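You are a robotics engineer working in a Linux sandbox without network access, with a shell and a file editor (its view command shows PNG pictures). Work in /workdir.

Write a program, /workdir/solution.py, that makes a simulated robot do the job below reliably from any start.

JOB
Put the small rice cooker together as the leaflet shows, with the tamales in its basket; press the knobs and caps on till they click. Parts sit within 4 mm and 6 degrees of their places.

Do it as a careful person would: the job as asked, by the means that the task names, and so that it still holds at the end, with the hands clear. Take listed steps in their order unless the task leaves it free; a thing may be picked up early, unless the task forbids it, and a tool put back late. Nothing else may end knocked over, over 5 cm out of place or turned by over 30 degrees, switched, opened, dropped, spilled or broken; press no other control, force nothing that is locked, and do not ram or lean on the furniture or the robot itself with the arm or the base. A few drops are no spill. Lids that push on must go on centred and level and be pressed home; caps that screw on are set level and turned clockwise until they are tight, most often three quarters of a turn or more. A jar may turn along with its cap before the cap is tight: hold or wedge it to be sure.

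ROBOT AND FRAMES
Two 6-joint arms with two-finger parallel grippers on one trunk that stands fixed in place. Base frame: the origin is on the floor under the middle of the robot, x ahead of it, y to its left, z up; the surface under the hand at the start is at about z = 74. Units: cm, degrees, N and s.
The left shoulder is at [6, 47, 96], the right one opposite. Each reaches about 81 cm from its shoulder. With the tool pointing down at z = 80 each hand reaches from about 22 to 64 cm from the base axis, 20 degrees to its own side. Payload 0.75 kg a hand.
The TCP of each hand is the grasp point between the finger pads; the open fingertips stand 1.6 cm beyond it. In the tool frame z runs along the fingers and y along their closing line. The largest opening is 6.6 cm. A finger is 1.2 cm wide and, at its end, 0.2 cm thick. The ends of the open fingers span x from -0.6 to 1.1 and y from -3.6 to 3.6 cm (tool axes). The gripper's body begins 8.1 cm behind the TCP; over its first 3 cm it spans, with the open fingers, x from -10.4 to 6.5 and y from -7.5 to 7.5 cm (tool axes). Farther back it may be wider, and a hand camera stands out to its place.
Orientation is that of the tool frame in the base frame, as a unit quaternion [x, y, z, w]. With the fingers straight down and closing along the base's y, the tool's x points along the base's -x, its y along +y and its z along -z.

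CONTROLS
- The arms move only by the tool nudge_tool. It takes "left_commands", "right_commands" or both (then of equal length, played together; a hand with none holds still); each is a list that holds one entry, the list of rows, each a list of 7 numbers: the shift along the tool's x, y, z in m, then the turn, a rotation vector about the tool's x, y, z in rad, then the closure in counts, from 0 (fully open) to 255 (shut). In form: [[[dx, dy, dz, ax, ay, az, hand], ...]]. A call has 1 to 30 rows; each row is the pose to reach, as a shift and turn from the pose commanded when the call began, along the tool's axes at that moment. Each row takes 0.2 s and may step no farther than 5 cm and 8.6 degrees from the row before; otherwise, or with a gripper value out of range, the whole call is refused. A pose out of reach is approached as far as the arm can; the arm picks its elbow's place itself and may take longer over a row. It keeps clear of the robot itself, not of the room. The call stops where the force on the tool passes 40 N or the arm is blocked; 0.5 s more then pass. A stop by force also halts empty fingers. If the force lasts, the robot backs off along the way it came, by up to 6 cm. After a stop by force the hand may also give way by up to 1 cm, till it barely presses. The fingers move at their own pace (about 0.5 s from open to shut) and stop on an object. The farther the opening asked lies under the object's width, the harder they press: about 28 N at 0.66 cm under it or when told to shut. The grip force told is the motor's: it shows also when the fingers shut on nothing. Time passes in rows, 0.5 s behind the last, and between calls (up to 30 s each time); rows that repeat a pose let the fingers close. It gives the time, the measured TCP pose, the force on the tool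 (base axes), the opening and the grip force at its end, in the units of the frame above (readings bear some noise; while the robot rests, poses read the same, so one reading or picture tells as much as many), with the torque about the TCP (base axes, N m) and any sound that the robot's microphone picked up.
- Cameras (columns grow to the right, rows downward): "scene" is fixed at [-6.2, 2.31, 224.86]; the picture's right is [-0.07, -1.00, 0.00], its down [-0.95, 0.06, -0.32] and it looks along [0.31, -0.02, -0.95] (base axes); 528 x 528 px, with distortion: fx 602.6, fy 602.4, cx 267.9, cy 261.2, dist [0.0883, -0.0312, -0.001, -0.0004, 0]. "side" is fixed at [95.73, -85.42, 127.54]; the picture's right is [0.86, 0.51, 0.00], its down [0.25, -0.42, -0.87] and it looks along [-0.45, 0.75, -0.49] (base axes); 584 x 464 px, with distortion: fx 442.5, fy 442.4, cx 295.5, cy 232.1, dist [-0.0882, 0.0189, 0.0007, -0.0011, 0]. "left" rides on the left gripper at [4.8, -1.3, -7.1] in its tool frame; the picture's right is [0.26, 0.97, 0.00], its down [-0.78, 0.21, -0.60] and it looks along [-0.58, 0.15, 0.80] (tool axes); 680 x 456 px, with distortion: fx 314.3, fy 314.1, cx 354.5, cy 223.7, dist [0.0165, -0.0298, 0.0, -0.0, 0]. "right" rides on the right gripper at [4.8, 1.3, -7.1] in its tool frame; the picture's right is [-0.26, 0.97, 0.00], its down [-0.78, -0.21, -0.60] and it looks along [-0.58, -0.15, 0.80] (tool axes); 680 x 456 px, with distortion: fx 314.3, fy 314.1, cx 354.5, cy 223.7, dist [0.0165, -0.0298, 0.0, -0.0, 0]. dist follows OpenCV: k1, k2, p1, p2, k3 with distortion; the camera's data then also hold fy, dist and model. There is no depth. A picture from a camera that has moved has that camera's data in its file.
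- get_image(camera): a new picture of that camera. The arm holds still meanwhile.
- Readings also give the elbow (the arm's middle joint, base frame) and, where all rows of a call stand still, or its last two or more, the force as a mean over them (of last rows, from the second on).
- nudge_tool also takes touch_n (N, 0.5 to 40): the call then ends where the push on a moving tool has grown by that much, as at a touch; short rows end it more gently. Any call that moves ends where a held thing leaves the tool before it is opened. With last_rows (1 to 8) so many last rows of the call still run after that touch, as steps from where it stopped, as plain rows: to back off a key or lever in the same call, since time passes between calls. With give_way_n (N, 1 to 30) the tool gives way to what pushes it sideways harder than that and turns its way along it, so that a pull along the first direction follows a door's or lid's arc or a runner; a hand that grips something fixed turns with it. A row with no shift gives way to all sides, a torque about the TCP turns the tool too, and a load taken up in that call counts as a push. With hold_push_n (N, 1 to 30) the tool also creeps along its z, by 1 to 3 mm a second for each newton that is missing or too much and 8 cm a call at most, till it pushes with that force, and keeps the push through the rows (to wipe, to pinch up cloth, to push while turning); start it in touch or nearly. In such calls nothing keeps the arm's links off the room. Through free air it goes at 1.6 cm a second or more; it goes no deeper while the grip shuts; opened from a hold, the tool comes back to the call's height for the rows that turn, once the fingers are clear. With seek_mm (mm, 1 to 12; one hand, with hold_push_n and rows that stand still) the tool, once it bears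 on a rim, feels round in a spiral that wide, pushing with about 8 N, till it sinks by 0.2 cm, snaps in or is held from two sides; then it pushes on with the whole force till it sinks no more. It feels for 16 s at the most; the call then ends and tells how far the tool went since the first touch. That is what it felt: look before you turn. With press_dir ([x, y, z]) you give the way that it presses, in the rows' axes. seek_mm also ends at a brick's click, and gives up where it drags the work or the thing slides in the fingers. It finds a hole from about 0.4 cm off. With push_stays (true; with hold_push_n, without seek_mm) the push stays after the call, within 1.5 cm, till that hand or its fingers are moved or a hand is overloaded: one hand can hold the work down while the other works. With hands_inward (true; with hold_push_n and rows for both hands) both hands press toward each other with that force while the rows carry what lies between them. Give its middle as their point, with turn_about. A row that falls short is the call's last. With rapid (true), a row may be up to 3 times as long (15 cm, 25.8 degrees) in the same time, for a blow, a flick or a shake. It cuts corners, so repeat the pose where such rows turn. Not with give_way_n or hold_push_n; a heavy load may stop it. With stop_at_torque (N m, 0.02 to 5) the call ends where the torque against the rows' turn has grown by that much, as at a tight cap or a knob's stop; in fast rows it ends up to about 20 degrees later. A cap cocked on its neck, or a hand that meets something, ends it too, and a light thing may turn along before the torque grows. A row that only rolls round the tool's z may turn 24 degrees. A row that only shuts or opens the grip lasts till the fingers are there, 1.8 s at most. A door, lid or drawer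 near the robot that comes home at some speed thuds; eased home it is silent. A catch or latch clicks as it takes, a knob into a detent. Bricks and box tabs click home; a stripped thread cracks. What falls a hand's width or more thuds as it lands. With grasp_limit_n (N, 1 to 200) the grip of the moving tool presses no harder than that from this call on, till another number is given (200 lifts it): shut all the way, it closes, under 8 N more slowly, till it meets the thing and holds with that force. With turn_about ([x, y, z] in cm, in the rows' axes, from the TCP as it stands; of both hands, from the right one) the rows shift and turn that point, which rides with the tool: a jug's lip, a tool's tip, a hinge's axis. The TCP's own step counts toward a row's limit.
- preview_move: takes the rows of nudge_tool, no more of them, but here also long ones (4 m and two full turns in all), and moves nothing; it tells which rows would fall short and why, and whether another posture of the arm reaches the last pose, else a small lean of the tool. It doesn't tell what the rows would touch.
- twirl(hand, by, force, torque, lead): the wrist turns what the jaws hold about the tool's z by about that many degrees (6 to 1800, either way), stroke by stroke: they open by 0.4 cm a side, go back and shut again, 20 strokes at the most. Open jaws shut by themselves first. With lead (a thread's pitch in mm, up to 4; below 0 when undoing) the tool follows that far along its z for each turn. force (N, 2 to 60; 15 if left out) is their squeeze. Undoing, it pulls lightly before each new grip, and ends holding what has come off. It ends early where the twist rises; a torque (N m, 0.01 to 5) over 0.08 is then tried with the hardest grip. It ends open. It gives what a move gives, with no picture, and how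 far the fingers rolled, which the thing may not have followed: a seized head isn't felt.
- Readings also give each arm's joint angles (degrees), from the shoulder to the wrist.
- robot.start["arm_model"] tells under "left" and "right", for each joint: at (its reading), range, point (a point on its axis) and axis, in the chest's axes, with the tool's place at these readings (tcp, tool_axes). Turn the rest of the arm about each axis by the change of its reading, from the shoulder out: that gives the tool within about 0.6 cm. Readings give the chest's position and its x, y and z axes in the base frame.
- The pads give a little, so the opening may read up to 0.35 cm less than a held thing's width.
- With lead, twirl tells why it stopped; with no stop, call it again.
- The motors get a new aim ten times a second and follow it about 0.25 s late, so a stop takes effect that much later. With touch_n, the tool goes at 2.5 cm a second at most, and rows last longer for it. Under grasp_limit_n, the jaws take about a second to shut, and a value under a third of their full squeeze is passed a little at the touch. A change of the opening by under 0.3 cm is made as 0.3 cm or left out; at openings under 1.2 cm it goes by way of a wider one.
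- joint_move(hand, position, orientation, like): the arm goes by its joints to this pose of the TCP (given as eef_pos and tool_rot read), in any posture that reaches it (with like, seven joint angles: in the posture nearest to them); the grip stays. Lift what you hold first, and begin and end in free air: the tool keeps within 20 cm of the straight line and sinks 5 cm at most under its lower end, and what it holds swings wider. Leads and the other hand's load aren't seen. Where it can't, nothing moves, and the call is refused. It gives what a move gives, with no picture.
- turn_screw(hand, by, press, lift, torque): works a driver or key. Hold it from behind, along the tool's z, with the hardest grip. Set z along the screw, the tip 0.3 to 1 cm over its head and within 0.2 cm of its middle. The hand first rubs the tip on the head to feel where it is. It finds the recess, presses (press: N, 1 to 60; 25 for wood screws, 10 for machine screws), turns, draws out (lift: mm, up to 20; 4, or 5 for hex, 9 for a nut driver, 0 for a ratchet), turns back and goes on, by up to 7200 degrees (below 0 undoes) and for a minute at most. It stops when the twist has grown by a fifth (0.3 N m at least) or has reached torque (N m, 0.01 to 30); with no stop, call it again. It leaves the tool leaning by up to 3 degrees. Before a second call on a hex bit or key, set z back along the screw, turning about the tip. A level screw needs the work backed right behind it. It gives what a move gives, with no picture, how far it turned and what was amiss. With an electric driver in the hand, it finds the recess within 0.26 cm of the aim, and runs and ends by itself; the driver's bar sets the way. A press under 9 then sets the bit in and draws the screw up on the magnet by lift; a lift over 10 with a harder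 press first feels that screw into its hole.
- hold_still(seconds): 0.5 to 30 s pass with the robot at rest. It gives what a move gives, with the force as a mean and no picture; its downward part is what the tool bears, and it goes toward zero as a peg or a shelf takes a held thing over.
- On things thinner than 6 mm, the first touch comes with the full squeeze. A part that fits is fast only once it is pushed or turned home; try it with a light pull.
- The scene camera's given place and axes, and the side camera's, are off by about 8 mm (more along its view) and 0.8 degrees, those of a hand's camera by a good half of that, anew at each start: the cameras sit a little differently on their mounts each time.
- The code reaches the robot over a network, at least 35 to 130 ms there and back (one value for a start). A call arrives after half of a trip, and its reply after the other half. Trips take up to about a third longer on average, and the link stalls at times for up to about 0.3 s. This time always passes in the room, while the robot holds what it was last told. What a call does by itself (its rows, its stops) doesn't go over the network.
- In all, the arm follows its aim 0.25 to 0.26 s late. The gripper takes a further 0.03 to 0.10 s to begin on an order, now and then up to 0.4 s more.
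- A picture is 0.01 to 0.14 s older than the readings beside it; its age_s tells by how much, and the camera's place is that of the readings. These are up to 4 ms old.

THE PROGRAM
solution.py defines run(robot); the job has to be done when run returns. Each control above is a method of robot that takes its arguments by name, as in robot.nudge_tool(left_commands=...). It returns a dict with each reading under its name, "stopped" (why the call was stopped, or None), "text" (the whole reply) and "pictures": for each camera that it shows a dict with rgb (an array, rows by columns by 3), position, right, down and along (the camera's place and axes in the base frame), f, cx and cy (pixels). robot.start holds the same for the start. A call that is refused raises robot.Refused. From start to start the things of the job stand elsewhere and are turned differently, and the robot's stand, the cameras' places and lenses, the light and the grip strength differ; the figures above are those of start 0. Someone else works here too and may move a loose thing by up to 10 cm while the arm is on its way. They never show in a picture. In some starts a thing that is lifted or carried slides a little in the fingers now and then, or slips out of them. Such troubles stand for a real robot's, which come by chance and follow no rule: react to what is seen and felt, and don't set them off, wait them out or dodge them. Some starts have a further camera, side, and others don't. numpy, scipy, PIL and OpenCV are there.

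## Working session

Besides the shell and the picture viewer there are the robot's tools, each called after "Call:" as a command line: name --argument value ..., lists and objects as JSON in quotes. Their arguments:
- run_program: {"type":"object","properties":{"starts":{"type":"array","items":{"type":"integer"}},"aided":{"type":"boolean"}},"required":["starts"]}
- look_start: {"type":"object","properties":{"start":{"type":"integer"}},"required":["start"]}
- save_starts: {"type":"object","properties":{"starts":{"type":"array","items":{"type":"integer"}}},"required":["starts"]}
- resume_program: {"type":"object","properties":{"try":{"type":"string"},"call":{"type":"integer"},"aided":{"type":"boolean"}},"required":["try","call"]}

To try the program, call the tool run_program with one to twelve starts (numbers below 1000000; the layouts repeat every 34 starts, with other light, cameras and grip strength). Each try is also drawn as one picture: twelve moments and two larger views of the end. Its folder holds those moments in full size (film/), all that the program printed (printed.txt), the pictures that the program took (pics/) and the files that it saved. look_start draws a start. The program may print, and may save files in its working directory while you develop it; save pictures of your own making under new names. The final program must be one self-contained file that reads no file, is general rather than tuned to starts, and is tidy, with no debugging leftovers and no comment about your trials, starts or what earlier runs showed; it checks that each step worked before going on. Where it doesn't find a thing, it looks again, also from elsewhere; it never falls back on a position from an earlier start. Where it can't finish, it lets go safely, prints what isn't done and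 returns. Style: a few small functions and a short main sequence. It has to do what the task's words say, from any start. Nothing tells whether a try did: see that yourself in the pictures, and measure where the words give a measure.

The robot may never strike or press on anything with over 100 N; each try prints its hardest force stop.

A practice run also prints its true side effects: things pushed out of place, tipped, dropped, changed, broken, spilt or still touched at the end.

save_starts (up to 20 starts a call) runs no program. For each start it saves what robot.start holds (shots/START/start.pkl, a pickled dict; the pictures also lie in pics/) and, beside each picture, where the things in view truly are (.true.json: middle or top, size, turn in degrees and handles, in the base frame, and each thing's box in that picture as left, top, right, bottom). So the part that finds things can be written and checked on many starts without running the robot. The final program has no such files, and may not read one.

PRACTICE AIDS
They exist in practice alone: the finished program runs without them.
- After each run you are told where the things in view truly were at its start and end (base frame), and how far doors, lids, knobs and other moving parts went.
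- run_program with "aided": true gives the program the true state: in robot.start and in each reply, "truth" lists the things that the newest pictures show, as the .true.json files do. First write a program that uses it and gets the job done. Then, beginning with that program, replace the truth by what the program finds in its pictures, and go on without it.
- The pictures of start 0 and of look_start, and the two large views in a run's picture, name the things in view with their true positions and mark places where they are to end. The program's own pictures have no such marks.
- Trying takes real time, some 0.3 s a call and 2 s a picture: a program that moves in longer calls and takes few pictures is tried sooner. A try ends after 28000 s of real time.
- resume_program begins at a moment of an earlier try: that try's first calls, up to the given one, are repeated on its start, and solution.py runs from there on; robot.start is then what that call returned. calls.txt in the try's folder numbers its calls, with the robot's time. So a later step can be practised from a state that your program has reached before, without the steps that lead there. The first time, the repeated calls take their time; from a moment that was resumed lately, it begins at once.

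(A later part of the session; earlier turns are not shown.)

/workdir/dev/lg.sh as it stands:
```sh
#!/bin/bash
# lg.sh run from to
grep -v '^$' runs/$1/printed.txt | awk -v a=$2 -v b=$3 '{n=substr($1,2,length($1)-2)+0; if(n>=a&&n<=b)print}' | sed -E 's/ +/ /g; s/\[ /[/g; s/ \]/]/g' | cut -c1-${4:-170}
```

Call:
run_program --starts '[16,18,6,26,14,27,28,25]' --aided true

```text
start 16: the program ran to its end; ended at 815 s after 513 calls; force stops 0; side effects: none; picture: runs/019_start16/film.png
truly, at the start (base frame, cm): small cooker body middle [53.9, 2.5, 79.7], turned -84.0 degrees; small inner pot middle [58.4, 26.5, 79.1], turned -91.0 degrees; steamer basket middle [67.5, -29.8, 76.9], turned 60.0 degrees; tamale middle [36.3, 22.6, 75.5], turned -86.0 degrees; tamale middle [41.2, 23.2, 75.5], turned -91.0 degrees; tamale middle [46.3, 23.1, 75.5], turned -91.0 degrees; inner lid middle [41.0, -37.1, 77.0], turned -164.0 degrees; outer lid middle [38.6, 44.6, 76.3], turned 6.0 degrees; float valve middle [65.9, 52.0, 75.3], turned -88.0 degrees; drip cup middle [34.5, 6.4, 76.4], turned -122.0 degrees; paddle holder middle [36.3, -6.8, 77.0], turned 68.0 degrees; rice paddle middle [74.5, -47.1, 82.5], turned 164.0 degrees; lid knob middle [58.8, 48.8, 75.5], turned 103.0 degrees; vent cap middle [66.1, -53.4, 74.8], turned -37.0 degrees; timer knob middle [33.5, -13.0, 74.9], turned -154.0 degrees; button cap middle [66.6, 38.9, 75.2], turned -166.0 degrees
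truly, at the end (base frame, cm): small cooker body middle [47.9, 3.7, 79.7], turned -55.0 degrees; small inner pot middle [50.2, 5.2, 82.7], turned -144.0 degrees; steamer basket middle [50.1, 5.3, 89.1], turned 125.0 degrees; tamale middle [46.7, 3.0, 89.0], turned -55.0 degrees; tamale middle [50.1, 5.1, 89.0], turned -55.0 degrees; tamale middle [53.6, 7.6, 89.0], turned -55.0 degrees; inner lid middle [50.0, 5.4, 93.5], turned -58.0 degrees; outer lid middle [49.9, 5.4, 93.1], turned -54.0 degrees; float valve middle [46.7, 9.9, 93.6], turned -133.0 degrees; drip cup middle [38.0, 8.0, 81.6], turned -177.0 degrees; paddle holder middle [48.5, -7.3, 80.9], turned 12.0 degrees; rice paddle middle [48.5, -7.4, 86.9], turned 173.0 degrees; lid knob middle [50.0, 5.4, 96.2], turned -41.0 degrees; vent cap middle [53.2, 1.0, 94.4], turned -40.0 degrees; timer knob middle [38.1, -0.1, 78.9], turned 151.0 degrees; button cap middle [41.1, -4.4, 78.8], turned -132.0 degrees

start 18: the program ran to its end; ended at 826 s after 571 calls; force stops 0; side effects: none; picture: runs/019_start18/film.png
truly, at the start (base frame, cm): small cooker body middle [47.4, 8.1, 79.7], turned -90.0 degrees; small inner pot middle [55.4, 32.0, 79.1], turned -90.0 degrees; steamer basket middle [56.9, -18.5, 76.9], turned -172.0 degrees; tamale middle [30.2, 22.2, 75.4], turned -122.0 degrees; tamale middle [32.2, 31.1, 75.5], turned 164.0 degrees; tamale middle [43.2, 30.2, 75.5], turned -91.0 degrees; inner lid middle [37.6, -29.7, 77.0], turned -90.0 degrees; outer lid middle [40.0, 45.4, 76.4], turned -90.0 degrees; float valve middle [66.4, 47.8, 75.3], turned -164.0 degrees; drip cup middle [33.7, -11.7, 76.8], turned 60.0 degrees; paddle holder middle [41.2, -8.8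, 77.4], turned 77.0 degrees; rice paddle middle [71.9, -40.3, 82.5], turned 51.0 degrees; lid knob middle [59.6, 55.6, 75.4], turned 128.0 degrees; vent cap middle [76.3, -33.1, 74.8], turned 117.0 degrees; timer knob middle [31.3, 14.0, 74.9], turned -160.0 degrees; button cap middle [28.0, 42.0, 74.8], turned 1.0 degrees
truly, at the end (base frame, cm): small cooker body middle [47.4, 8.1, 79.7], turned -90.0 degrees; small inner pot middle [50.2, 8.1, 82.7], turned 179.0 degrees; steamer basket middle [50.2, 8.0, 89.1], turned -90.0 degrees; tamale middle [45.9, 8.0, 89.0], turned 89.0 degrees; tamale middle [50.1, 7.9, 89.0], turned -91.0 degrees; tamale middle [54.3, 8.1, 89.0], turned -90.0 degrees; inner lid middle [50.1, 8.0, 93.5], turned -161.0 degrees; outer lid middle [50.1, 8.0, 93.1], turned -90.0 degrees; float valve middle [50.1, 13.5, 93.6], turned 166.0 degrees; drip cup middle [41.7, 17.3, 81.6], turned 40.0 degrees; paddle holder middle [41.7, -1.4, 80.9], turned -10.0 degrees; rice paddle middle [41.7, -1.5, 86.9], turned 138.0 degrees; lid knob middle [50.1, 8.0, 96.2], turned 38.0 degrees; vent cap middle [50.1, 2.5, 94.4], turned 108.0 degrees; timer knob middle [37.2, 10.6, 78.9], turned 110.0 degrees; button cap middle [37.2, 5.4, 78.8], turned 113.0 degrees

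start 6: the program ran to its end; ended at 825 s after 506 calls; force stops 0; side effects: none; picture: runs/019_start6/film.png
truly, at the start (base frame, cm): small cooker body middle [51.2, 4.1, 79.7], turned 93.0 degrees; small inner pot middle [55.4, 27.0, 79.1], turned -90.0 degrees; steamer basket middle [62.2, -21.3, 76.9], turned -96.0 degrees; tamale middle [33.1, 23.5, 75.5], turned -90.0 degrees; tamale middle [32.6, 12.4, 75.1], turned 72.0 degrees; tamale middle [43.3, 23.5, 75.5], turned -90.0 degrees; inner lid middle [36.3, -35.8, 77.0], turned 57.0 degrees; outer lid middle [40.0, 40.4, 76.4], turned -90.0 degrees; float valve middle [62.3, 55.3, 75.3], turned 113.0 degrees; drip cup middle [29.3, -13.7, 76.6], turned -71.0 degrees; paddle holder middle [42.7, -18.9, 77.4], turned 158.0 degrees; rice paddle middle [69.8, -48.4, 82.5], turned -120.0 degrees; lid knob middle [63.7, 40.7, 75.5], turned 162.0 degrees; vent cap middle [55.9, -46.1, 74.8], turned 64.0 degrees; timer knob middle [48.6, -16.1, 75.3], turned 3.0 degrees; button cap middle [43.2, 53.1, 74.8], turned -35.0 degrees
truly, at the end (base frame, cm): small cooker body middle [44.7, 2.0, 79.7], turned -54.0 degrees; small inner pot middle [47.1, 3.6, 82.7], turned -142.0 degrees; steamer basket middle [47.0, 3.5, 89.1], turned -55.0 degrees; tamale middle [46.8, 3.5, 89.0], turned -54.0 degrees; tamale middle [50.3, 5.9, 89.0], turned 126.0 degrees; tamale middle [43.5, 1.0, 89.0], turned -55.0 degrees; inner lid middle [47.0, 3.5, 93.5], turned 2.0 degrees; outer lid middle [47.0, 3.6, 93.1], turned -56.0 degrees; float valve middle [44.0, 8.2, 93.6], turned 88.0 degrees; drip cup middle [34.7, 6.2, 81.6], turned -55.0 degrees; paddle holder middle [45.5, -9.0, 80.9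], turned 103.0 degrees; rice paddle middle [45.5, -9.0, 86.9], turned -6.0 degrees; lid knob middle [47.0, 3.5, 96.2], turned 108.0 degrees; vent cap middle [50.1, -1.0, 94.4], turned 9.0 degrees; timer knob middle [35.0, -2.0, 78.9], turned -151.0 degrees; button cap middle [38.0, -6.2, 78.8], turned -128.0 degrees

start 26: the program ran to its end; ended at 949 s after 618 calls; force stops 0; side effects: none; picture: runs/019_start26/film.png
truly, at the start (base frame, cm): small cooker body middle [46.9, -3.3, 79.7], turned -87.0 degrees; small inner pot middle [55.4, 22.0, 79.1], turned -90.0 degrees; steamer basket middle [58.5, -35.6, 76.9], turned 61.0 degrees; tamale middle [30.8, 5.6, 75.1], turned 85.0 degrees; tamale middle [36.4, 20.7, 75.5], turned -104.0 degrees; tamale middle [62.1, 36.4, 75.5], turned -97.0 degrees; inner lid middle [34.4, -48.5, 77.0], turned 164.0 degrees; outer lid middle [40.0, 35.4, 76.4], turned -90.0 degrees; float valve middle [51.4, 42.9, 75.7], turned 136.0 degrees; drip cup middle [39.8, -33.5, 76.8], turned -57.0 degrees; paddle holder middle [44.3, -26.6, 77.4], turned -166.0 degrees; rice paddle middle [51.5, -59.3, 74.9], turned -26.0 degrees; lid knob middle [54.2, 54.6, 75.1], turned -158.0 degrees; vent cap middle [67.3, -12.0, 74.8], turned 48.0 degrees; timer knob middle [30.1, -10.9, 74.9], turned -79.0 degrees; button cap middle [27.9, 33.1, 74.8], turned -72.0 degrees
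truly, at the end (base frame, cm): small cooker body middle [46.9, -3.3, 79.7], turned -87.0 degrees; small inner pot middle [49.6, -3.4, 82.7], turned -175.0 degrees; steamer basket middle [49.6, -3.4, 89.1], turned 94.0 degrees; tamale middle [53.7, -3.3, 89.0], turned 92.0 degrees; tamale middle [45.6, -3.6, 89.0], turned -87.0 degrees; inner lid middle [49.5, -3.4, 93.5], turned -101.0 degrees; outer lid middle [49.5, -3.3, 93.1], turned -87.0 degrees; float valve middle [49.3, 2.2, 93.6], turned 45.0 degrees; drip cup middle [40.6, 5.5, 81.6], turned -3.0 degrees; paddle holder middle [41.7, -13.0, 80.9], turned 108.0 degrees; rice paddle middle [41.7, -13.0, 86.9], turned 152.0 degrees; lid knob middle [49.5, -3.4, 96.2], turned 115.0 degrees; vent cap middle [49.8, -8.8, 94.4], turned 13.0 degrees; timer knob middle [36.6, -1.4, 78.9], turned -38.0 degrees; button cap middle [36.8, -6.6, 78.8], turned -130.0 degrees; pot mat middle [47.4, 29.0, 74.7], turned -90.0 degrees

start 14: the program ran to its end; ended at 817 s after 524 calls; force stops 0; side effects: none; picture: runs/019_start14/film.png
truly, at the start (base frame, cm): small cooker body middle [47.4, -1.9, 79.7], turned -90.0 degrees; small inner pot middle [56.2, 26.9, 79.1], turned -173.0 degrees; steamer basket middle [62.3, -25.7, 76.9], turned -85.0 degrees; tamale middle [31.4, 14.6, 75.5], turned -42.0 degrees; tamale middle [38.2, 18.5, 75.5], turned -90.0 degrees; tamale middle [43.3, 18.5, 75.5], turned -90.0 degrees; inner lid middle [38.3, -44.1, 77.0], turned 101.0 degrees; outer lid middle [36.8, 41.5, 76.3], turned 93.0 degrees; float valve middle [67.1, 37.2, 75.3], turned -96.0 degrees; drip cup middle [39.3, -25.0, 76.8], turned -85.0 degrees; paddle holder middle [52.8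, -41.3, 77.4], turned -166.0 degrees; rice paddle middle [49.2, -57.0, 74.9], turned -15.0 degrees; lid knob middle [59.7, 53.1, 75.1], turned -143.0 degrees; vent cap middle [67.8, -43.8, 74.8], turned 50.0 degrees; timer knob middle [31.0, -1.7, 74.9], turned 128.0 degrees; button cap middle [54.9, 44.1, 75.2], turned -165.0 degrees
truly, at the end (base frame, cm): small cooker body middle [47.4, -1.9, 79.7], turned -90.0 degrees; small inner pot middle [50.2, -2.0, 82.7], turned 98.0 degrees; steamer basket middle [50.1, -2.0, 89.1], turned -90.0 degrees; tamale middle [50.1, -2.0, 89.0], turned 90.0 degrees; tamale middle [45.9, -2.1, 89.0], turned -90.0 degrees; tamale middle [54.1, -1.8, 89.0], turned -88.0 degrees; inner lid middle [50.0, -2.1, 93.5], turned 72.0 degrees; outer lid middle [50.0, -2.0, 93.1], turned -88.0 degrees; float valve middle [49.8, 3.5, 93.6], turned -175.0 degrees; drip cup middle [41.7, 7.3, 81.6], turned 155.0 degrees; paddle holder middle [41.7, -11.5, 80.9], turned 105.0 degrees; rice paddle middle [41.6, -11.5, 86.9], turned 137.0 degrees; lid knob middle [50.0, -2.1, 96.2], turned 127.0 degrees; vent cap middle [50.2, -7.5, 94.4], turned 71.0 degrees; timer knob middle [37.2, 0.5, 78.9], turned 50.0 degrees; button cap middle [37.2, -4.7, 78.8], turned 105.0 degrees

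start 27: the program ran to its end; ended at 554 s after 326 calls; force stops 0; side effects: none; picture: runs/019_start27/film.png
truly, at the start (base frame, cm): small cooker body middle [52.4, 3.1, 79.7], turned -90.0 degrees; small inner pot middle [60.4, 27.0, 79.1], turned -90.0 degrees; steamer basket middle [59.5, -19.2, 76.9], turned -175.0 degrees; tamale middle [36.6, 25.1, 75.5], turned 136.0 degrees; tamale middle [43.2, 23.5, 75.5], turned -90.0 degrees; tamale middle [34.9, 9.3, 75.1], turned 115.0 degrees; inner lid middle [47.4, -46.1, 76.9], turned 32.0 degrees; outer lid middle [45.0, 40.4, 76.4], turned -90.0 degrees; float valve middle [67.2, 44.6, 75.7], turned 94.0 degrees; drip cup middle [41.6, -23.4, 76.8], turned 6.0 degrees; paddle holder middle [45.5, -14.7, 77.4], turned 95.0 degrees; rice paddle middle [58.3, -51.8, 74.9], turned -19.0 degrees; lid knob middle [63.6, 55.8, 75.1], turned 117.0 degrees; vent cap middle [74.3, -43.2, 74.8], turned -169.0 degrees; timer knob middle [35.2, -15.4, 75.2], turned 146.0 degrees; button cap middle [65.1, 37.4, 75.2], turned 89.0 degrees
truly, at the end (base frame, cm): small cooker body middle [52.4, 3.1, 79.7], turned -90.0 degrees; small inner pot middle [55.1, 3.1, 82.7], turned -179.0 degrees; steamer basket middle [55.2, 3.0, 89.1], turned 91.0 degrees; tamale middle [36.6, 25.1, 75.5], turned 136.0 degrees; tamale middle [59.0, 3.2, 89.0], turned -88.0 degrees; tamale middle [51.0, 2.8, 89.0], turned 91.0 degrees; inner lid middle [47.4, -46.1, 76.9], turned 32.0 degrees; outer lid middle [45.0, 40.4, 76.4], turned -90.0 degrees; float valve middle [67.2, 44.6, 75.7], turned 94.0 degrees; drip cup middle [41.6, -23.4, 76.8], turned 6.0 degrees; paddle holder middle [45.5, -14.7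, 77.4], turned 95.0 degrees; rice paddle middle [58.3, -51.8, 74.9], turned -19.0 degrees; lid knob middle [63.6, 55.8, 75.1], turned 117.0 degrees; vent cap middle [74.3, -43.2, 74.8], turned -169.0 degrees; timer knob middle [42.2, 5.5, 78.9], turned 56.0 degrees; button cap middle [42.2, 0.3, 78.8], turned 132.0 degrees

start 28: the program ran to its end; ended at 772 s after 482 calls; force stops 0; side effects: none; picture: runs/019_start28/film.png
truly, at the start (base frame, cm): small cooker body middle [48.0, -2.1, 79.7], turned -93.0 degrees; small inner pot middle [56.9, 21.1, 79.1], turned -90.0 degrees; steamer basket middle [56.3, -27.5, 76.9], turned -90.0 degrees; tamale middle [33.2, 21.7, 75.5], turned -132.0 degrees; tamale middle [30.7, 2.9, 75.1], turned -88.0 degrees; tamale middle [30.6, -11.6, 75.1], turned -108.0 degrees; inner lid middle [40.6, -41.0, 77.0], turned -90.0 degrees; outer lid middle [43.3, 41.7, 76.4], turned -90.0 degrees; float valve middle [43.9, 16.3, 75.7], turned -64.0 degrees; drip cup middle [54.7, -46.8, 76.8], turned -54.0 degrees; paddle holder middle [39.0, -21.6, 77.4], turned -23.0 degrees; rice paddle middle [60.0, -56.5, 82.5], turned 40.0 degrees; lid knob middle [58.7, 34.7, 75.5], turned -60.0 degrees; vent cap middle [67.3, -8.8, 74.8], turned -33.0 degrees; timer knob middle [28.3, -20.9, 74.9], turned 97.0 degrees; button cap middle [65.6, 48.7, 74.8], turned -26.0 degrees
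truly, at the end (base frame, cm): small cooker body middle [48.0, -2.1, 79.7], turned -92.0 degrees; small inner pot middle [50.6, -2.3, 82.7], turned 176.0 degrees; steamer basket middle [50.7, -2.3, 89.1], turned -92.0 degrees; tamale middle [50.6, -2.5, 89.0], turned 88.0 degrees; tamale middle [54.9, -2.4, 89.0], turned -94.0 degrees; tamale middle [46.5, -2.3, 89.0], turned -93.0 degrees; inner lid middle [50.6, -2.5, 93.5], turned -141.0 degrees; outer lid middle [50.6, -2.4, 93.1], turned -94.0 degrees; float valve middle [51.0, 3.1, 93.6], turned -118.0 degrees; drip cup middle [42.7, 7.3, 81.6], turned 34.0 degrees; paddle holder middle [42.0, -11.3, 80.9], turned -119.0 degrees; rice paddle middle [42.1, -11.3, 86.9], turned -45.0 degrees; lid knob middle [50.6, -2.5, 96.2], turned -153.0 degrees; vent cap middle [50.3, -7.9, 94.4], turned -97.0 degrees; timer knob middle [37.9, 0.8, 78.9], turned 4.0 degrees; button cap middle [37.7, -4.4, 78.8], turned -116.0 degrees

start 25: the program ran to its end; ended at 904 s after 575 calls; force stops 0; side effects: none; picture: runs/019_start25/film.png
truly, at the start (base frame, cm): small cooker body middle [47.8, -3.1, 79.7], turned -90.0 degrees; small inner pot middle [54.7, 23.4, 79.1], turned -91.0 degrees; steamer basket middle [55.4, -28.3, 76.9], turned -87.0 degrees; tamale middle [54.1, 35.4, 75.5], turned -12.0 degrees; tamale middle [37.5, 20.1, 75.5], turned -91.0 degrees; tamale middle [42.6, 20.0, 75.5], turned -91.0 degrees; inner lid middle [36.8, -45.8, 77.0], turned 8.0 degrees; outer lid middle [39.4, 37.0, 76.4], turned -91.0 degrees; float valve middle [55.4, 39.0, 75.2], turned -111.0 degrees; drip cup middle [32.8, -25.8, 76.8], turned -63.0 degrees; paddle holder middle [40.1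, -28.9, 77.4], turned -73.0 degrees; rice paddle middle [69.1, -13.3, 82.5], turned 17.0 degrees; lid knob middle [59.4, 41.9, 75.5], turned -91.0 degrees; vent cap middle [63.8, -51.1, 75.1], turned -44.0 degrees; timer knob middle [30.8, -10.4, 74.9], turned 125.0 degrees; button cap middle [68.0, 48.3, 74.8], turned 174.0 degrees
truly, at the end (base frame, cm): small cooker body middle [47.8, -3.1, 79.7], turned -90.0 degrees; small inner pot middle [50.5, -3.1, 82.7], turned 180.0 degrees; steamer basket middle [50.7, -3.1, 89.1], turned -90.0 degrees; tamale middle [54.7, -3.1, 89.0], turned 92.0 degrees; tamale middle [46.4, -3.4, 89.0], turned -90.0 degrees; inner lid middle [50.5, -3.2, 93.5], turned 88.0 degrees; outer lid middle [50.6, -3.1, 93.1], turned -90.0 degrees; float valve middle [50.5, 2.4, 93.6], turned -66.0 degrees; drip cup middle [42.0, 6.1, 81.6], turned -22.0 degrees; paddle holder middle [42.1, -12.5, 80.9], turned -162.0 degrees; rice paddle middle [42.1, -12.5, 86.9], turned -42.0 degrees; lid knob middle [50.5, -3.2, 96.2], turned -180.0 degrees; vent cap middle [50.6, -8.6, 94.4], turned 18.0 degrees; timer knob middle [37.6, -0.6, 78.9], turned 35.0 degrees; button cap middle [37.6, -5.8, 78.8], turned 113.0 degrees; pot mat middle [46.8, 30.5, 74.7], turned -91.0 degrees
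```

```bash
cd /workdir; python dev/score.py 019; for s in 16 18 6 26 14 27 28 25; do echo "== $s"; grep -E "TROUBLE|Giving|Not done|put together|Traceback|search| stand |overhead" runs/019_start$s/printed.txt | cut -c1-170 | head -30; done
```

```text
14   15 ta1 3.1
16   15 
18   15 
25   15 ta1 3.1
26   15 pae 0.0/11
27   6 ta1 4.6
28   15 
6    15 
== 16
[37] stand [50.88  5.99] -53.0 []
The rice cooker is put together.
== 18
[429] TROUBLE the vent cap is not where it was
[437] search vent cap 2 0.61
The rice cooker is put together.
== 6
[37] stand [47.34  4.37] -57.0 []
[95] overhead outer lid 0.22 246
[120] overhead outer lid 0.2 240
[155] overhead outer lid 0.16 162
[155] TROUBLE something has been moved
[162] search outer lid 2 0.76
The rice cooker is put together.
== 26
[40] overhead float valve 0.21 62
[41] TROUBLE the timer knob is not where it was
[49] search timer knob 2 0.59
[53] overhead float valve 0.23 62
[92] overhead float valve 0.23 62
[148] overhead float valve 0.23 62
[193] overhead float valve 0.2 62
[193] TROUBLE something has been moved
[200] search float valve 2 0.71
[232] overhead float valve 0.24 62
[260] overhead float valve 0.26 62
[288] overhead float valve 0.21 62
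[306] overhead float valve 0.21 62
[346] overhead float valve 0.19 62
[346] TROUBLE something has been moved
[353] search float valve 2 0.49
[357] overhead float valve 0.19 62
[357] TROUBLE something has been moved
[364] search float valve 2 0.73
[385] TROUBLE no arm can take the tamale to its place
[391] TROUBLE no arm can take the tamale to its place
[399] overhead float valve 0.2 62
[428] overhead float valve 0.24 62
Not done, or not well in place: tamale.
== 14
The rice cooker is put together.
== 27
[128] overhead basket 0.23 187
[129] TROUBLE the basket is not where it was
[137] search basket 2 0.61
[205] TROUBLE no arm can take the tamale to its place
[211] TROUBLE no arm can take the tamale to its place
[247] TROUBLE no arm can take the tamale to its place
[256] search tamale 2 0.67
[256] TROUBLE no arm can take the tamale to its place
[262] search tamale 2 0.65
[262] TROUBLE no arm can take the tamale to its place
[268] search tamale 2 0.68
[268] TROUBLE no arm can take the tamale to its place
[274] search tamale 2 0.68
[274] TROUBLE no arm can take the tamale to its place
[280] search tamale 2 0.69
[280] TROUBLE no arm can take the tamale to its place
[286] search tamale 2 0.69
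[286] TROUBLE no arm can take the tamale to its place
[292] search tamale 2 0.73
[292] TROUBLE no arm can take the tamale to its place
[298] search tamale 2 0.68
[298] TROUBLE no arm can take the tamale to its place
[304] search tamale 2 0.71
[304] TROUBLE no arm can take the tamale to its place
[310] search tamale 2 0.65
[310] TROUBLE no arm can take the tamale to its place
[316] search tamale 2 0.66
[316] TROUBLE no arm can take the tamale to its place
[322] search tamale 2 0.66
Giving up: the tamale could not be put in its place
== 28
The rice cooker is put together.
== 25
[174] TROUBLE the left arm was stopped: stopped in row 1 (left hand): the held thing left the tool; the commanded pose is now the measured one
[184] search tamale 2 0.67
[243] overhead tamale 0.16 45
[243] TROUBLE something has been moved
[251] search tamale 2 0.73
The rice cooker is put together.
```

```bash
cd /workdir && dev/lg.sh 019_start27 165 256 175 | grep -vE "cooker|held"; python dev/score.py 019 27 "tamale,basket" | tail -12
```

```text
[170] placed basket 0.73/0.63 off [0.08 0.05 -0.12] t0.2 y0.5 | err [-0.01 -0.07 -0.09] T0 dy-1 z8.6
[170] final basket 0.19 off [0.07 0.01 -0.03] t0.1 y0.5 | err [-0.02 -0.09 -0.] T0 dy-0 z8.6
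[170] checkpoint 170 t=266
[170] plan tamale left 4.14 True tilt 40.0 lean 14.0 0.2 1.4
[175] pick tamale 0.66/0.25 | err [-0.04 -0.06 -0.07] T0 dy-0
[177] pick tamale 0.69/0.11 | err [-0.01 -0.1 -0.08] T0 dy-0
[178] grip 2.66 6.1 [0.08 -0.17 0.09] [-5.1, 1.6, 4.1]
[186] over tamale 0.00/0.25 off [-0.28 -0.2 3.3] t14.2 y0.1 | err [-0.01 0.05 -0.03] T14 dy-0 z4.1 hand [0.03 -0.01 -0.11] [0.3 0.9 0.2]
[189] over tamale 0.00/0.09 off [0.22 -0.01 1.54] t13.7 y0.7 | err [-0.06 -0.04 -0.09] T14 dy-1 z2.4 hand [0.01 -0.02 -0.09] [0.3 0.9 0.4]
[191] down tamale 0.00 off [0.11 -0.15 0.21] t13.9 y0.4 hand [0.01 -0.02 -0.09] [0.3 0.9 0.4]
[193] over tamale 0.00/0.10 off [0.21 -0.14 0.16] t14.1 y0.5 | err [0.12 0.03 -0.17] T14 dy-0 z1.1 hand [-0.02 -0.03 -0.] [0.1 0.7 0.5]
[197] over tamale 0.00/0.10 off [0.23 0.08 0.42] t14.5 y0.6 | err [0.13 0.03 -0.11] T14 dy-0 z1.4 hand [-0.03 -0.01 0.04] [-0.1 1. 0.7]
[201] over tamale 0.00/0.10 off [0.16 -0.18 0.13] t13.8 y0.3 | err [0.18 -0.01 -0.19] T13 dy-0 z1.1 hand [-0.07 -0.02 0.07] [-0.3 1.4 0.7]
[205] placed tamale 0.66/0.28 off [0.03 -0.4 -0.08] t1.1 y1.4 | err [0.17 0.02 -0.17] T0 dy1 z1.2
[205] final tamale 1.03 off [0.01 -0.42 -0.05] t0.3 y1.2 | err [0.13 0.01 -0.15] T0 dy0 z1.2
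[205] checkpoint 205 t=312
[205] TROUBLE no arm can take the tamale to its place
[211] rolls [0.67 0.65 0.66 0.62 0.58 0.43 0.47 0.25 0.35 0.48 0.39 0.31 0.31 0.24 0.32 0.24 0.28 0.26 0.18 0.21 0.25 0.25 0.25 0.25 0.23 0.24 0.3 0.22 0.27]
[211] inspect tamale 0.72/0.29 | err [0.13 0.06 -0.19] T0 dy2
[211] checkpoint 211 t=319
[211] TROUBLE no arm can take the tamale to its place
[215] rolls [0.67 0.66 0.66 0.63 0.64 0.57 0.36 0.47 0.39 0.28 0.3 0.23 0.22 0.25 0.38 0.25 0.28 0.23 0.18 0.25 0.26 0.25 0.24 0.25 0.28 0.22 0.22]
[215] inspect tamale 0.69/0.30 | err [0.13 0.07 -0.18] T0 dy2
[215] checkpoint 215 t=325
[215] plan tamale left 4.34 True tilt 25.0 lean 0.0 0.0 -0.9
[220] pick tamale 0.61/0.45 | err [0.1 -0.11 -0.09] T0 dy-0
[222] pick tamale 0.66/0.10 | err [0.09 -0.08 -0.09] T0 dy-0
[224] grip 2.66 4.9 [-0.03 0.03 -0.13] [-2.7, 3.2, 2.6]
[232] over tamale 0.00/0.18 off [-0.26 -0.05 3.17] t0.4 y0.1 | err [-0.07 -0.01 -0.14] T0 dy-1 z4.4 hand [-0.02 -0.03 0.05] [0.5 -0.6 0.4]
[235] over tamale 0.00/0.16 off [0.15 -0.05 1.7] t0.4 y0.4 | err [0.03 -0. -0.11] T0 dy-0 z3.0 hand [-0.03 -0.02 0.07] [0.5 -0.8 0.3]
[237] down tamale 0.00 off [0.09 -0.1 0.11] t0.2 y0.6 hand [-0.03 -0.02 0.07] [0.5 -0.8 0.3]
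[239] over tamale 0.00/0.14 off [0.12 -0.09 0.1] t0.4 y0.5 | err [-0. -0.04 -0.12] T0 dy-1 z1.4 hand [-0.03 -0.02 0.1] [0.5 -1.1 0.3]
[243] over tamale 0.00/0.16 off [0.06 0.03 0.31] t0.3 y0.8 | err [-0.03 -0.03 -0.2] T0 dy-0 z1.6 hand [-0.03 -0.01 0.09] [0.5 -1.1 0.3]
[247] placed tamale 0.77/0.45 off [0.05 0.04 -0.07] t0.3 y0.1 | err [-0.06 -0.02 -0.18] T0 dy0 z1.2
[247] placed tamale 0.59/0.30 off [-0.13 -0.41 -0.1] t3.8 y2.4 | err [0.03 0.08 -0.19] T0 dy1 z1.2
[247] final tamale 0.33 off [0.03 0.02 -0.01] t0.3 y0.2 | err [-0.09 -0.03 -0.12] T0 dy0 z1.2
[247] checkpoint 247 t=375
[247] TROUBLE no arm can take the tamale to its place
[256] search tamale 2 0.67
[256] checkpoint 256 t=396
[256] TROUBLE no arm can take the tamale to its place
195 baet(0.1 0.1 -0.0|1 T0) ta-1(-0.1 0.2 0.4|0 T14)
198 baet(0.1 0.1 -0.0|1 T0) ta-1(0.0 0.2 0.8|0 T14)
199 baet(0.1 0.1 -0.0|1 T0) ta-1(0.0 0.4 0.2|0 T13)
202 baet(0.1 0.1 -0.0|1 T0) ta-1(0.0 0.3 0.0|0 T0)
203 baet(0.1 0.1 -0.0|1 T0) ta-1(0.1 0.4 0.0|1 T0)
233 baet(0.1 0.1 -0.0|1 T0) ta-1(0.1 0.4 0.0|1 T0) tae1(-0.1 0.1 1.7|0 T0)
236 baet(0.1 0.1 -0.0|1 T0) ta-1(0.1 0.4 0.0|1 T0) tae1(-0.0 0.1 1.0|0 T0)
237 baet(0.1 0.1 -0.0|1 T0) ta-1(0.1 0.4 0.0|1 T0) tae1(-0.1 0.1 0.1|0 T0)
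240 baet(0.1 0.1 -0.0|1 T0) ta-1(0.1 0.4 0.0|1 T0) tae1(0.1 0.1 0.1|0 T1)
241 baet(0.1 0.1 -0.0|1 T0) ta-1(0.1 0.4 0.0|1 T0) tae1(-0.1 -0.0 0.4|0 T0)
244 baet(0.1 0.1 -0.0|1 T0) ta-1(0.1 0.4 0.0|1 T0) tae1(-0.1 -0.0 0.0|0 T0)
27   6 ta1 4.6
```

```bash
cd /workdir && dev/lg.sh 019_start26 225 400 175 | grep -E "plan|placed|final|TROUBLE"; dev/lg.sh 019_start26 545 620 175 | grep -vE "cooker"
```

```text
[227] placed basket 0.71/0.65 off [0.13 0.01 -0.07] t0.5 y0.1 | err [0.11 -0.01 -0.04] T0 dy-1 z8.6
[227] final basket 0.31 off [0.11 0. -0.02] t0.3 y0.1 | err [0.1 -0.03 0.01] T0 dy-1 z8.6
[227] plan tamale right 3.3 True tilt 35.0 lean 7.0 0.1 -0.3
[256] placed tamale 0.64/0.35 off [-0.05 -0.15 -0.11] t0.6 y0.7 | err [-0.21 0.06 -0.19] T0 dy1 z1.2
[256] final tamale 0.44 off [-0.02 -0.18 -0.06] t0.3 y0.7 | err [-0.18 0.05 -0.14] T0 dy1 z1.2
[256] plan tamale left 3.21 True tilt 40.0 lean 7.0 0.1 -0.6
[283] placed tamale 0.70/0.24 off [-0.12 -0.06 -0.06] t0.3 y0.1 | err [0.08 -0.02 -0.18] T0 dy-0 z1.2
[283] placed tamale 0.55/0.27 off [0.08 -0.19 -0.06] t0.3 y0.8 | err [-0.08 0.04 -0.14] T0 dy0 z1.2
[283] final tamale 0.35 off [-0.12 -0.08 -0.02] t0.3 y0.3 | err [0.06 -0.03 -0.14] T0 dy-0 z1.2
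[283] plan tamale left 8.82 (array([31., 8.]), np.float64(120.0)) tilt 0.0 lean 0.0 -13.6 -0.3
[301] plan tamale right 4.8 True tilt 20.0 lean 0.0 0.4 -2.0
[342] placed tamale 0.65/0.30 off [-0.05 0.2 -0.07] t0.7 y0.8 | err [-0.08 -0.01 -0.17] T0 dy-0 z1.2
[342] placed tamale 0.66/0.27 off [-0.27 -0.03 -0.04] t0.3 y0.5 | err [-0.08 0.02 -0.16] T0 dy-0 z1.2
[342] placed tamale 0.55/0.27 off [0.04 -0.15 -0.05] t0.3 y1.5 | err [-0.12 0.08 -0.13] T0 dy-0 z1.2
[342] final tamale 0.69 off [-0.05 0.19 -0.03] t0.3 y0.8 | err [-0.06 -0.01 -0.13] T0 dy-0 z1.2
[342] plan tamale right 2.9 True engaged tilt 15.0 lean 0.0 0.0 1.1
[346] TROUBLE something has been moved
[353] plan tamale right 4.39 True engaged tilt 15.0 lean 0.0 0.0 1.1
[357] TROUBLE something has been moved
[364] plan tamale left 5.42 True engaged tilt 30.0 lean 0.0 0.0 -1.8
[385] placed tamale 0.74/0.47 off [0. 0.15 -0.1] t0.7 y0.4 | err [0.03 -0.1 -0.22] T0 dy-1 z1.2
[385] placed tamale 0.56/0.29 off [0.05 -0.18 -0.05] t0.3 y1.3 | err [-0.07 0.06 -0.13] T0 dy-1 z1.2
[385] placed tamale 0.67/0.31 off [-0. 0.13 -0.04] t0.3 y0.2 | err [-0.01 -0.08 -0.14] T0 dy-0 z1.2
[385] final tamale 0.64 off [-0.04 0.15 -0.02] t0.3 y0.7 | err [-0.01 -0.1 -0.13] T0 dy-1 z1.2
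[385] TROUBLE no arm can take the tamale to its place
[391] TROUBLE no arm can take the tamale to its place
[395] plan inner lid right 0.02 True tilt 30.0 lean 0.0 0.0 -0.1
[546] held paddle holder 0.58/0.76 | err [0.1 0.12 -0.01] T1 hand [-0.02 -0.01 0.04] [0.1 -0.9 -0.]
[546] over paddle holder 0.00/0.76 off [-0.07 0.04 5.77] t0.3 y0.0 | err [0.1 0.12 -0.01] T1 z9.6 hand [-0.02 -0.01 0.04] [0.1 -0.9 -0.]
[549] peck [-0.05 -0.04 3.89] of 4.449999999999986 F 3.5 [2.3, 0.9, 4.7]
[550] down paddle holder 0.00 off [0.01 0.07 0.01] t0.1 y0.0 hand [-0.02 -0.01 0.04] [0.1 -0.9 -0.]
[553] placed paddle holder 0.72/0.60 off [-0.02 0.07 0.02] t0.4 y0.0 | err [0.05 0.08 0.04] T0 z3.9
[553] final paddle holder 0.14 off [-0.03 0.05 -0.] t0.0 y0.0 | err [0.05 0.09 0.02] T0 z3.9
[553] checkpoint 553 t=844
[553] plan drip cup right 0.16 True tilt 45.0 lean 0.0 -0.0 -0.3
[558] pick drip cup 0.57/0.43 | err [0.18 0.34 0.01] T0
[560] pick drip cup 0.59/0.14 | err [0.18 0.34 0.] T0
[561] grip 4.45 32.6 [-0.02 -0.01 -0.] [0.5, 3.7, 5.9]
[563] held drip cup 0.52/0.14 | err [0.2 0.35 -0.06] T0 hand [-0.03 -0.01 0.04] [0. -0. -0.]
[567] held drip cup 0.58/0.31 | err [0.01 0.08 -0.11] T0 hand [-0.03 -0.01 0.05] [-0. 0. 0.]
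[567] over drip cup 0.00/0.31 off [0.22 -0.07 5.59] t0.0 y0.0 | err [0.01 0.08 -0.11] T0 z10.8 hand [-0.03 -0.01 0.05] [-0. 0. 0.]
[569] held drip cup 0.57/0.33 | err [-0.02 0.02 -0.07] T0 hand [-0.03 -0.01 0.06] [-0. -0. 0.]
[569] over drip cup 0.00/0.33 off [-0.11 0.19 4.53] t0.4 y0.0 | err [-0.02 0.02 -0.07] T0 z9.7 hand [-0.03 -0.01 0.06] [-0. -0. 0.]
[572] peck [0.07 -0.09 2.6] of 3.1800000000000144 F 3.8 [0.6, 1.4, 3.2]
[573] down drip cup 0.00 off [-0.04 0.06 0.03] t0.4 y0.0 hand [-0.03 -0.01 0.06] [-0. -0. 0.]
[576] placed drip cup 0.67/0.48 off [-0. 0.02 -0.02] t0.4 y0.0 | err [0.01 0.08 -0.11] T0 z5.2
[576] final drip cup 0.01 off [-0. -0. -0.] t0.0 y0.0 | err [0.01 0.07 -0.1] T0 z5.2
[576] checkpoint 576 t=879
[576] plan paddle right 0.79 True tilt 55.0 lean 0.0 -0.0 -0.1
[581] rolls [0.7 0.64 0.67 0.5 0.64]
[581] pick paddle 0.70/0.49 | err [-0.01 0.6 0.27] T90 dy-0
[583] rolls [0.59 0.4 0.45 0.45 0.56 0.35 0.38 0.38 0.37 0.41 0.41]
[583] pick paddle 0.59/0.14 | err [-0.03 0.62 0.28] T90 dy-1
[584] grip 1.6 33.2 [0.09 0.05 -0.12] [-7.2, 3.0, 2.7]
[586] rolls [0.41 0.41 0.41 0.33 0.42 0.48 0.41 0.41 0.36 0.31 0.34 0.34 0.3 0.3 0.3]
[586] held paddle 0.48/0.16 | err [-0.01 0.57 0.22] T90 dy-0 hand [-0.01 0. 0.03] [-0.3 -0.5 0.3]
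[592] rolls [0.57 0.46 0.46 0.46 0.47 0.53 0.33 0.35 0.33 0.3 0.5]
[592] held paddle 0.55/0.36 | err [0.08 -0.03 -0.11] T2 dy-13 hand [-0.03 0.01 0.05] [-0.3 -0.7 0.3]
[592] over paddle 0.00/0.36 off [-0.01 0. 8.37] t0.3 y0.1 | err [-0.02 -0.12 -0.13] T2 dy-13 z8.9 hand [-0.03 0.01 0.05] [-0.3 -0.7 0.3]
[595] rolls [0.57 0.45 0.48 0.45 0.53 0.32 0.33 0.34 0.45 0.44 0.45]
[595] held paddle 0.55/0.38 | err [0.07 -0.02 -0.12] T2 dy-13 hand [-0.06 0.01 0.07] [-0.3 -1. 0.3]
[595] over paddle 0.00/0.38 off [0.08 0.12 7.05] t0.4 y0.1 | err [-0.05 -0.1 -0.15] T2 dy-13 z7.6 hand [-0.06 0.01 0.07] [-0.3 -1. 0.3]
[598] peck [0. 0.07 5.16] of 5.649999999999986 F 3.2 [1.8, 0.5, 4.0]
[599] down paddle 0.00 off [-0.05 -0.08 -0.08] t0.2 y0.0 hand [-0.06 0.01 0.07] [-0.3 -1. 0.3]
[601] rolls [0.48 0.48 0.46 0.35 0.34 0.35 0.41 0.41 0.4 0.22 0.21 0.2 0.3 0.27 0.3]
[601] held paddle 0.47/0.33 | err [0.05 0.04 -0.13] T0 dy-11 hand [-0.12 0. 0.14] [-0.3 0.4 0.1]
[601] over paddle 0.00/0.33 off [0.03 -0.16 -0.06] t1.5 y1.6 | err [-0.07 -0.04 -0.17] T0 dy-11 z0.5 hand [-0.12 0. 0.14] [-0.3 0.4 0.1]
[605] rolls [0.54 0.44 0.44 0.44 0.42 0.38 0.41 0.29 0.3 0.29 0.3 0.3 0.3]
[605] held paddle 0.53/0.30 | err [0. 0.13 -0.12] T2 dy-11 hand [-0.14 0. 0.17] [-0.3 0.1 -0.1]
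[605] over paddle 0.00/0.30 off [0.02 0.09 0.15] t0.6 y0.9 | err [-0.1 0.08 -0.15] T2 dy-11 z0.7 hand [-0.14 0. 0.17] [-0.3 0.1 -0.1]
[609] rolls [0.66 0.43 0.43 0.44 0.58 0.2 0.24 0.2 0.51]
[609] placed paddle 0.66/0.70 off [0.04 0.1 -0.07] t0.5 y1.4 | err [-0.04 -0.01 -0.17] T0 dy-10 z0.5
[609] final paddle 0.29 off [0.04 0.1 -0.07] t0.5 y1.7 | err [-0.04 -0. -0.17] T0 dy-9 z0.5
[609] checkpoint 609 t=935
```

```bash
cd /workdir && python - <<'EOF'
import cv2,numpy as np
a=cv2.imread('runs/019_start26/d609_placed.jpg'); b=cv2.imread('runs/019_start26/d586_held.jpg'); c=cv2.imread('runs/019_start26/d592_over.jpg')
cv2.imwrite('v/p.jpg',np.vstack([a,np.hstack([b,c[:,:680]])]))
EOF
```

```text
(no output)
```

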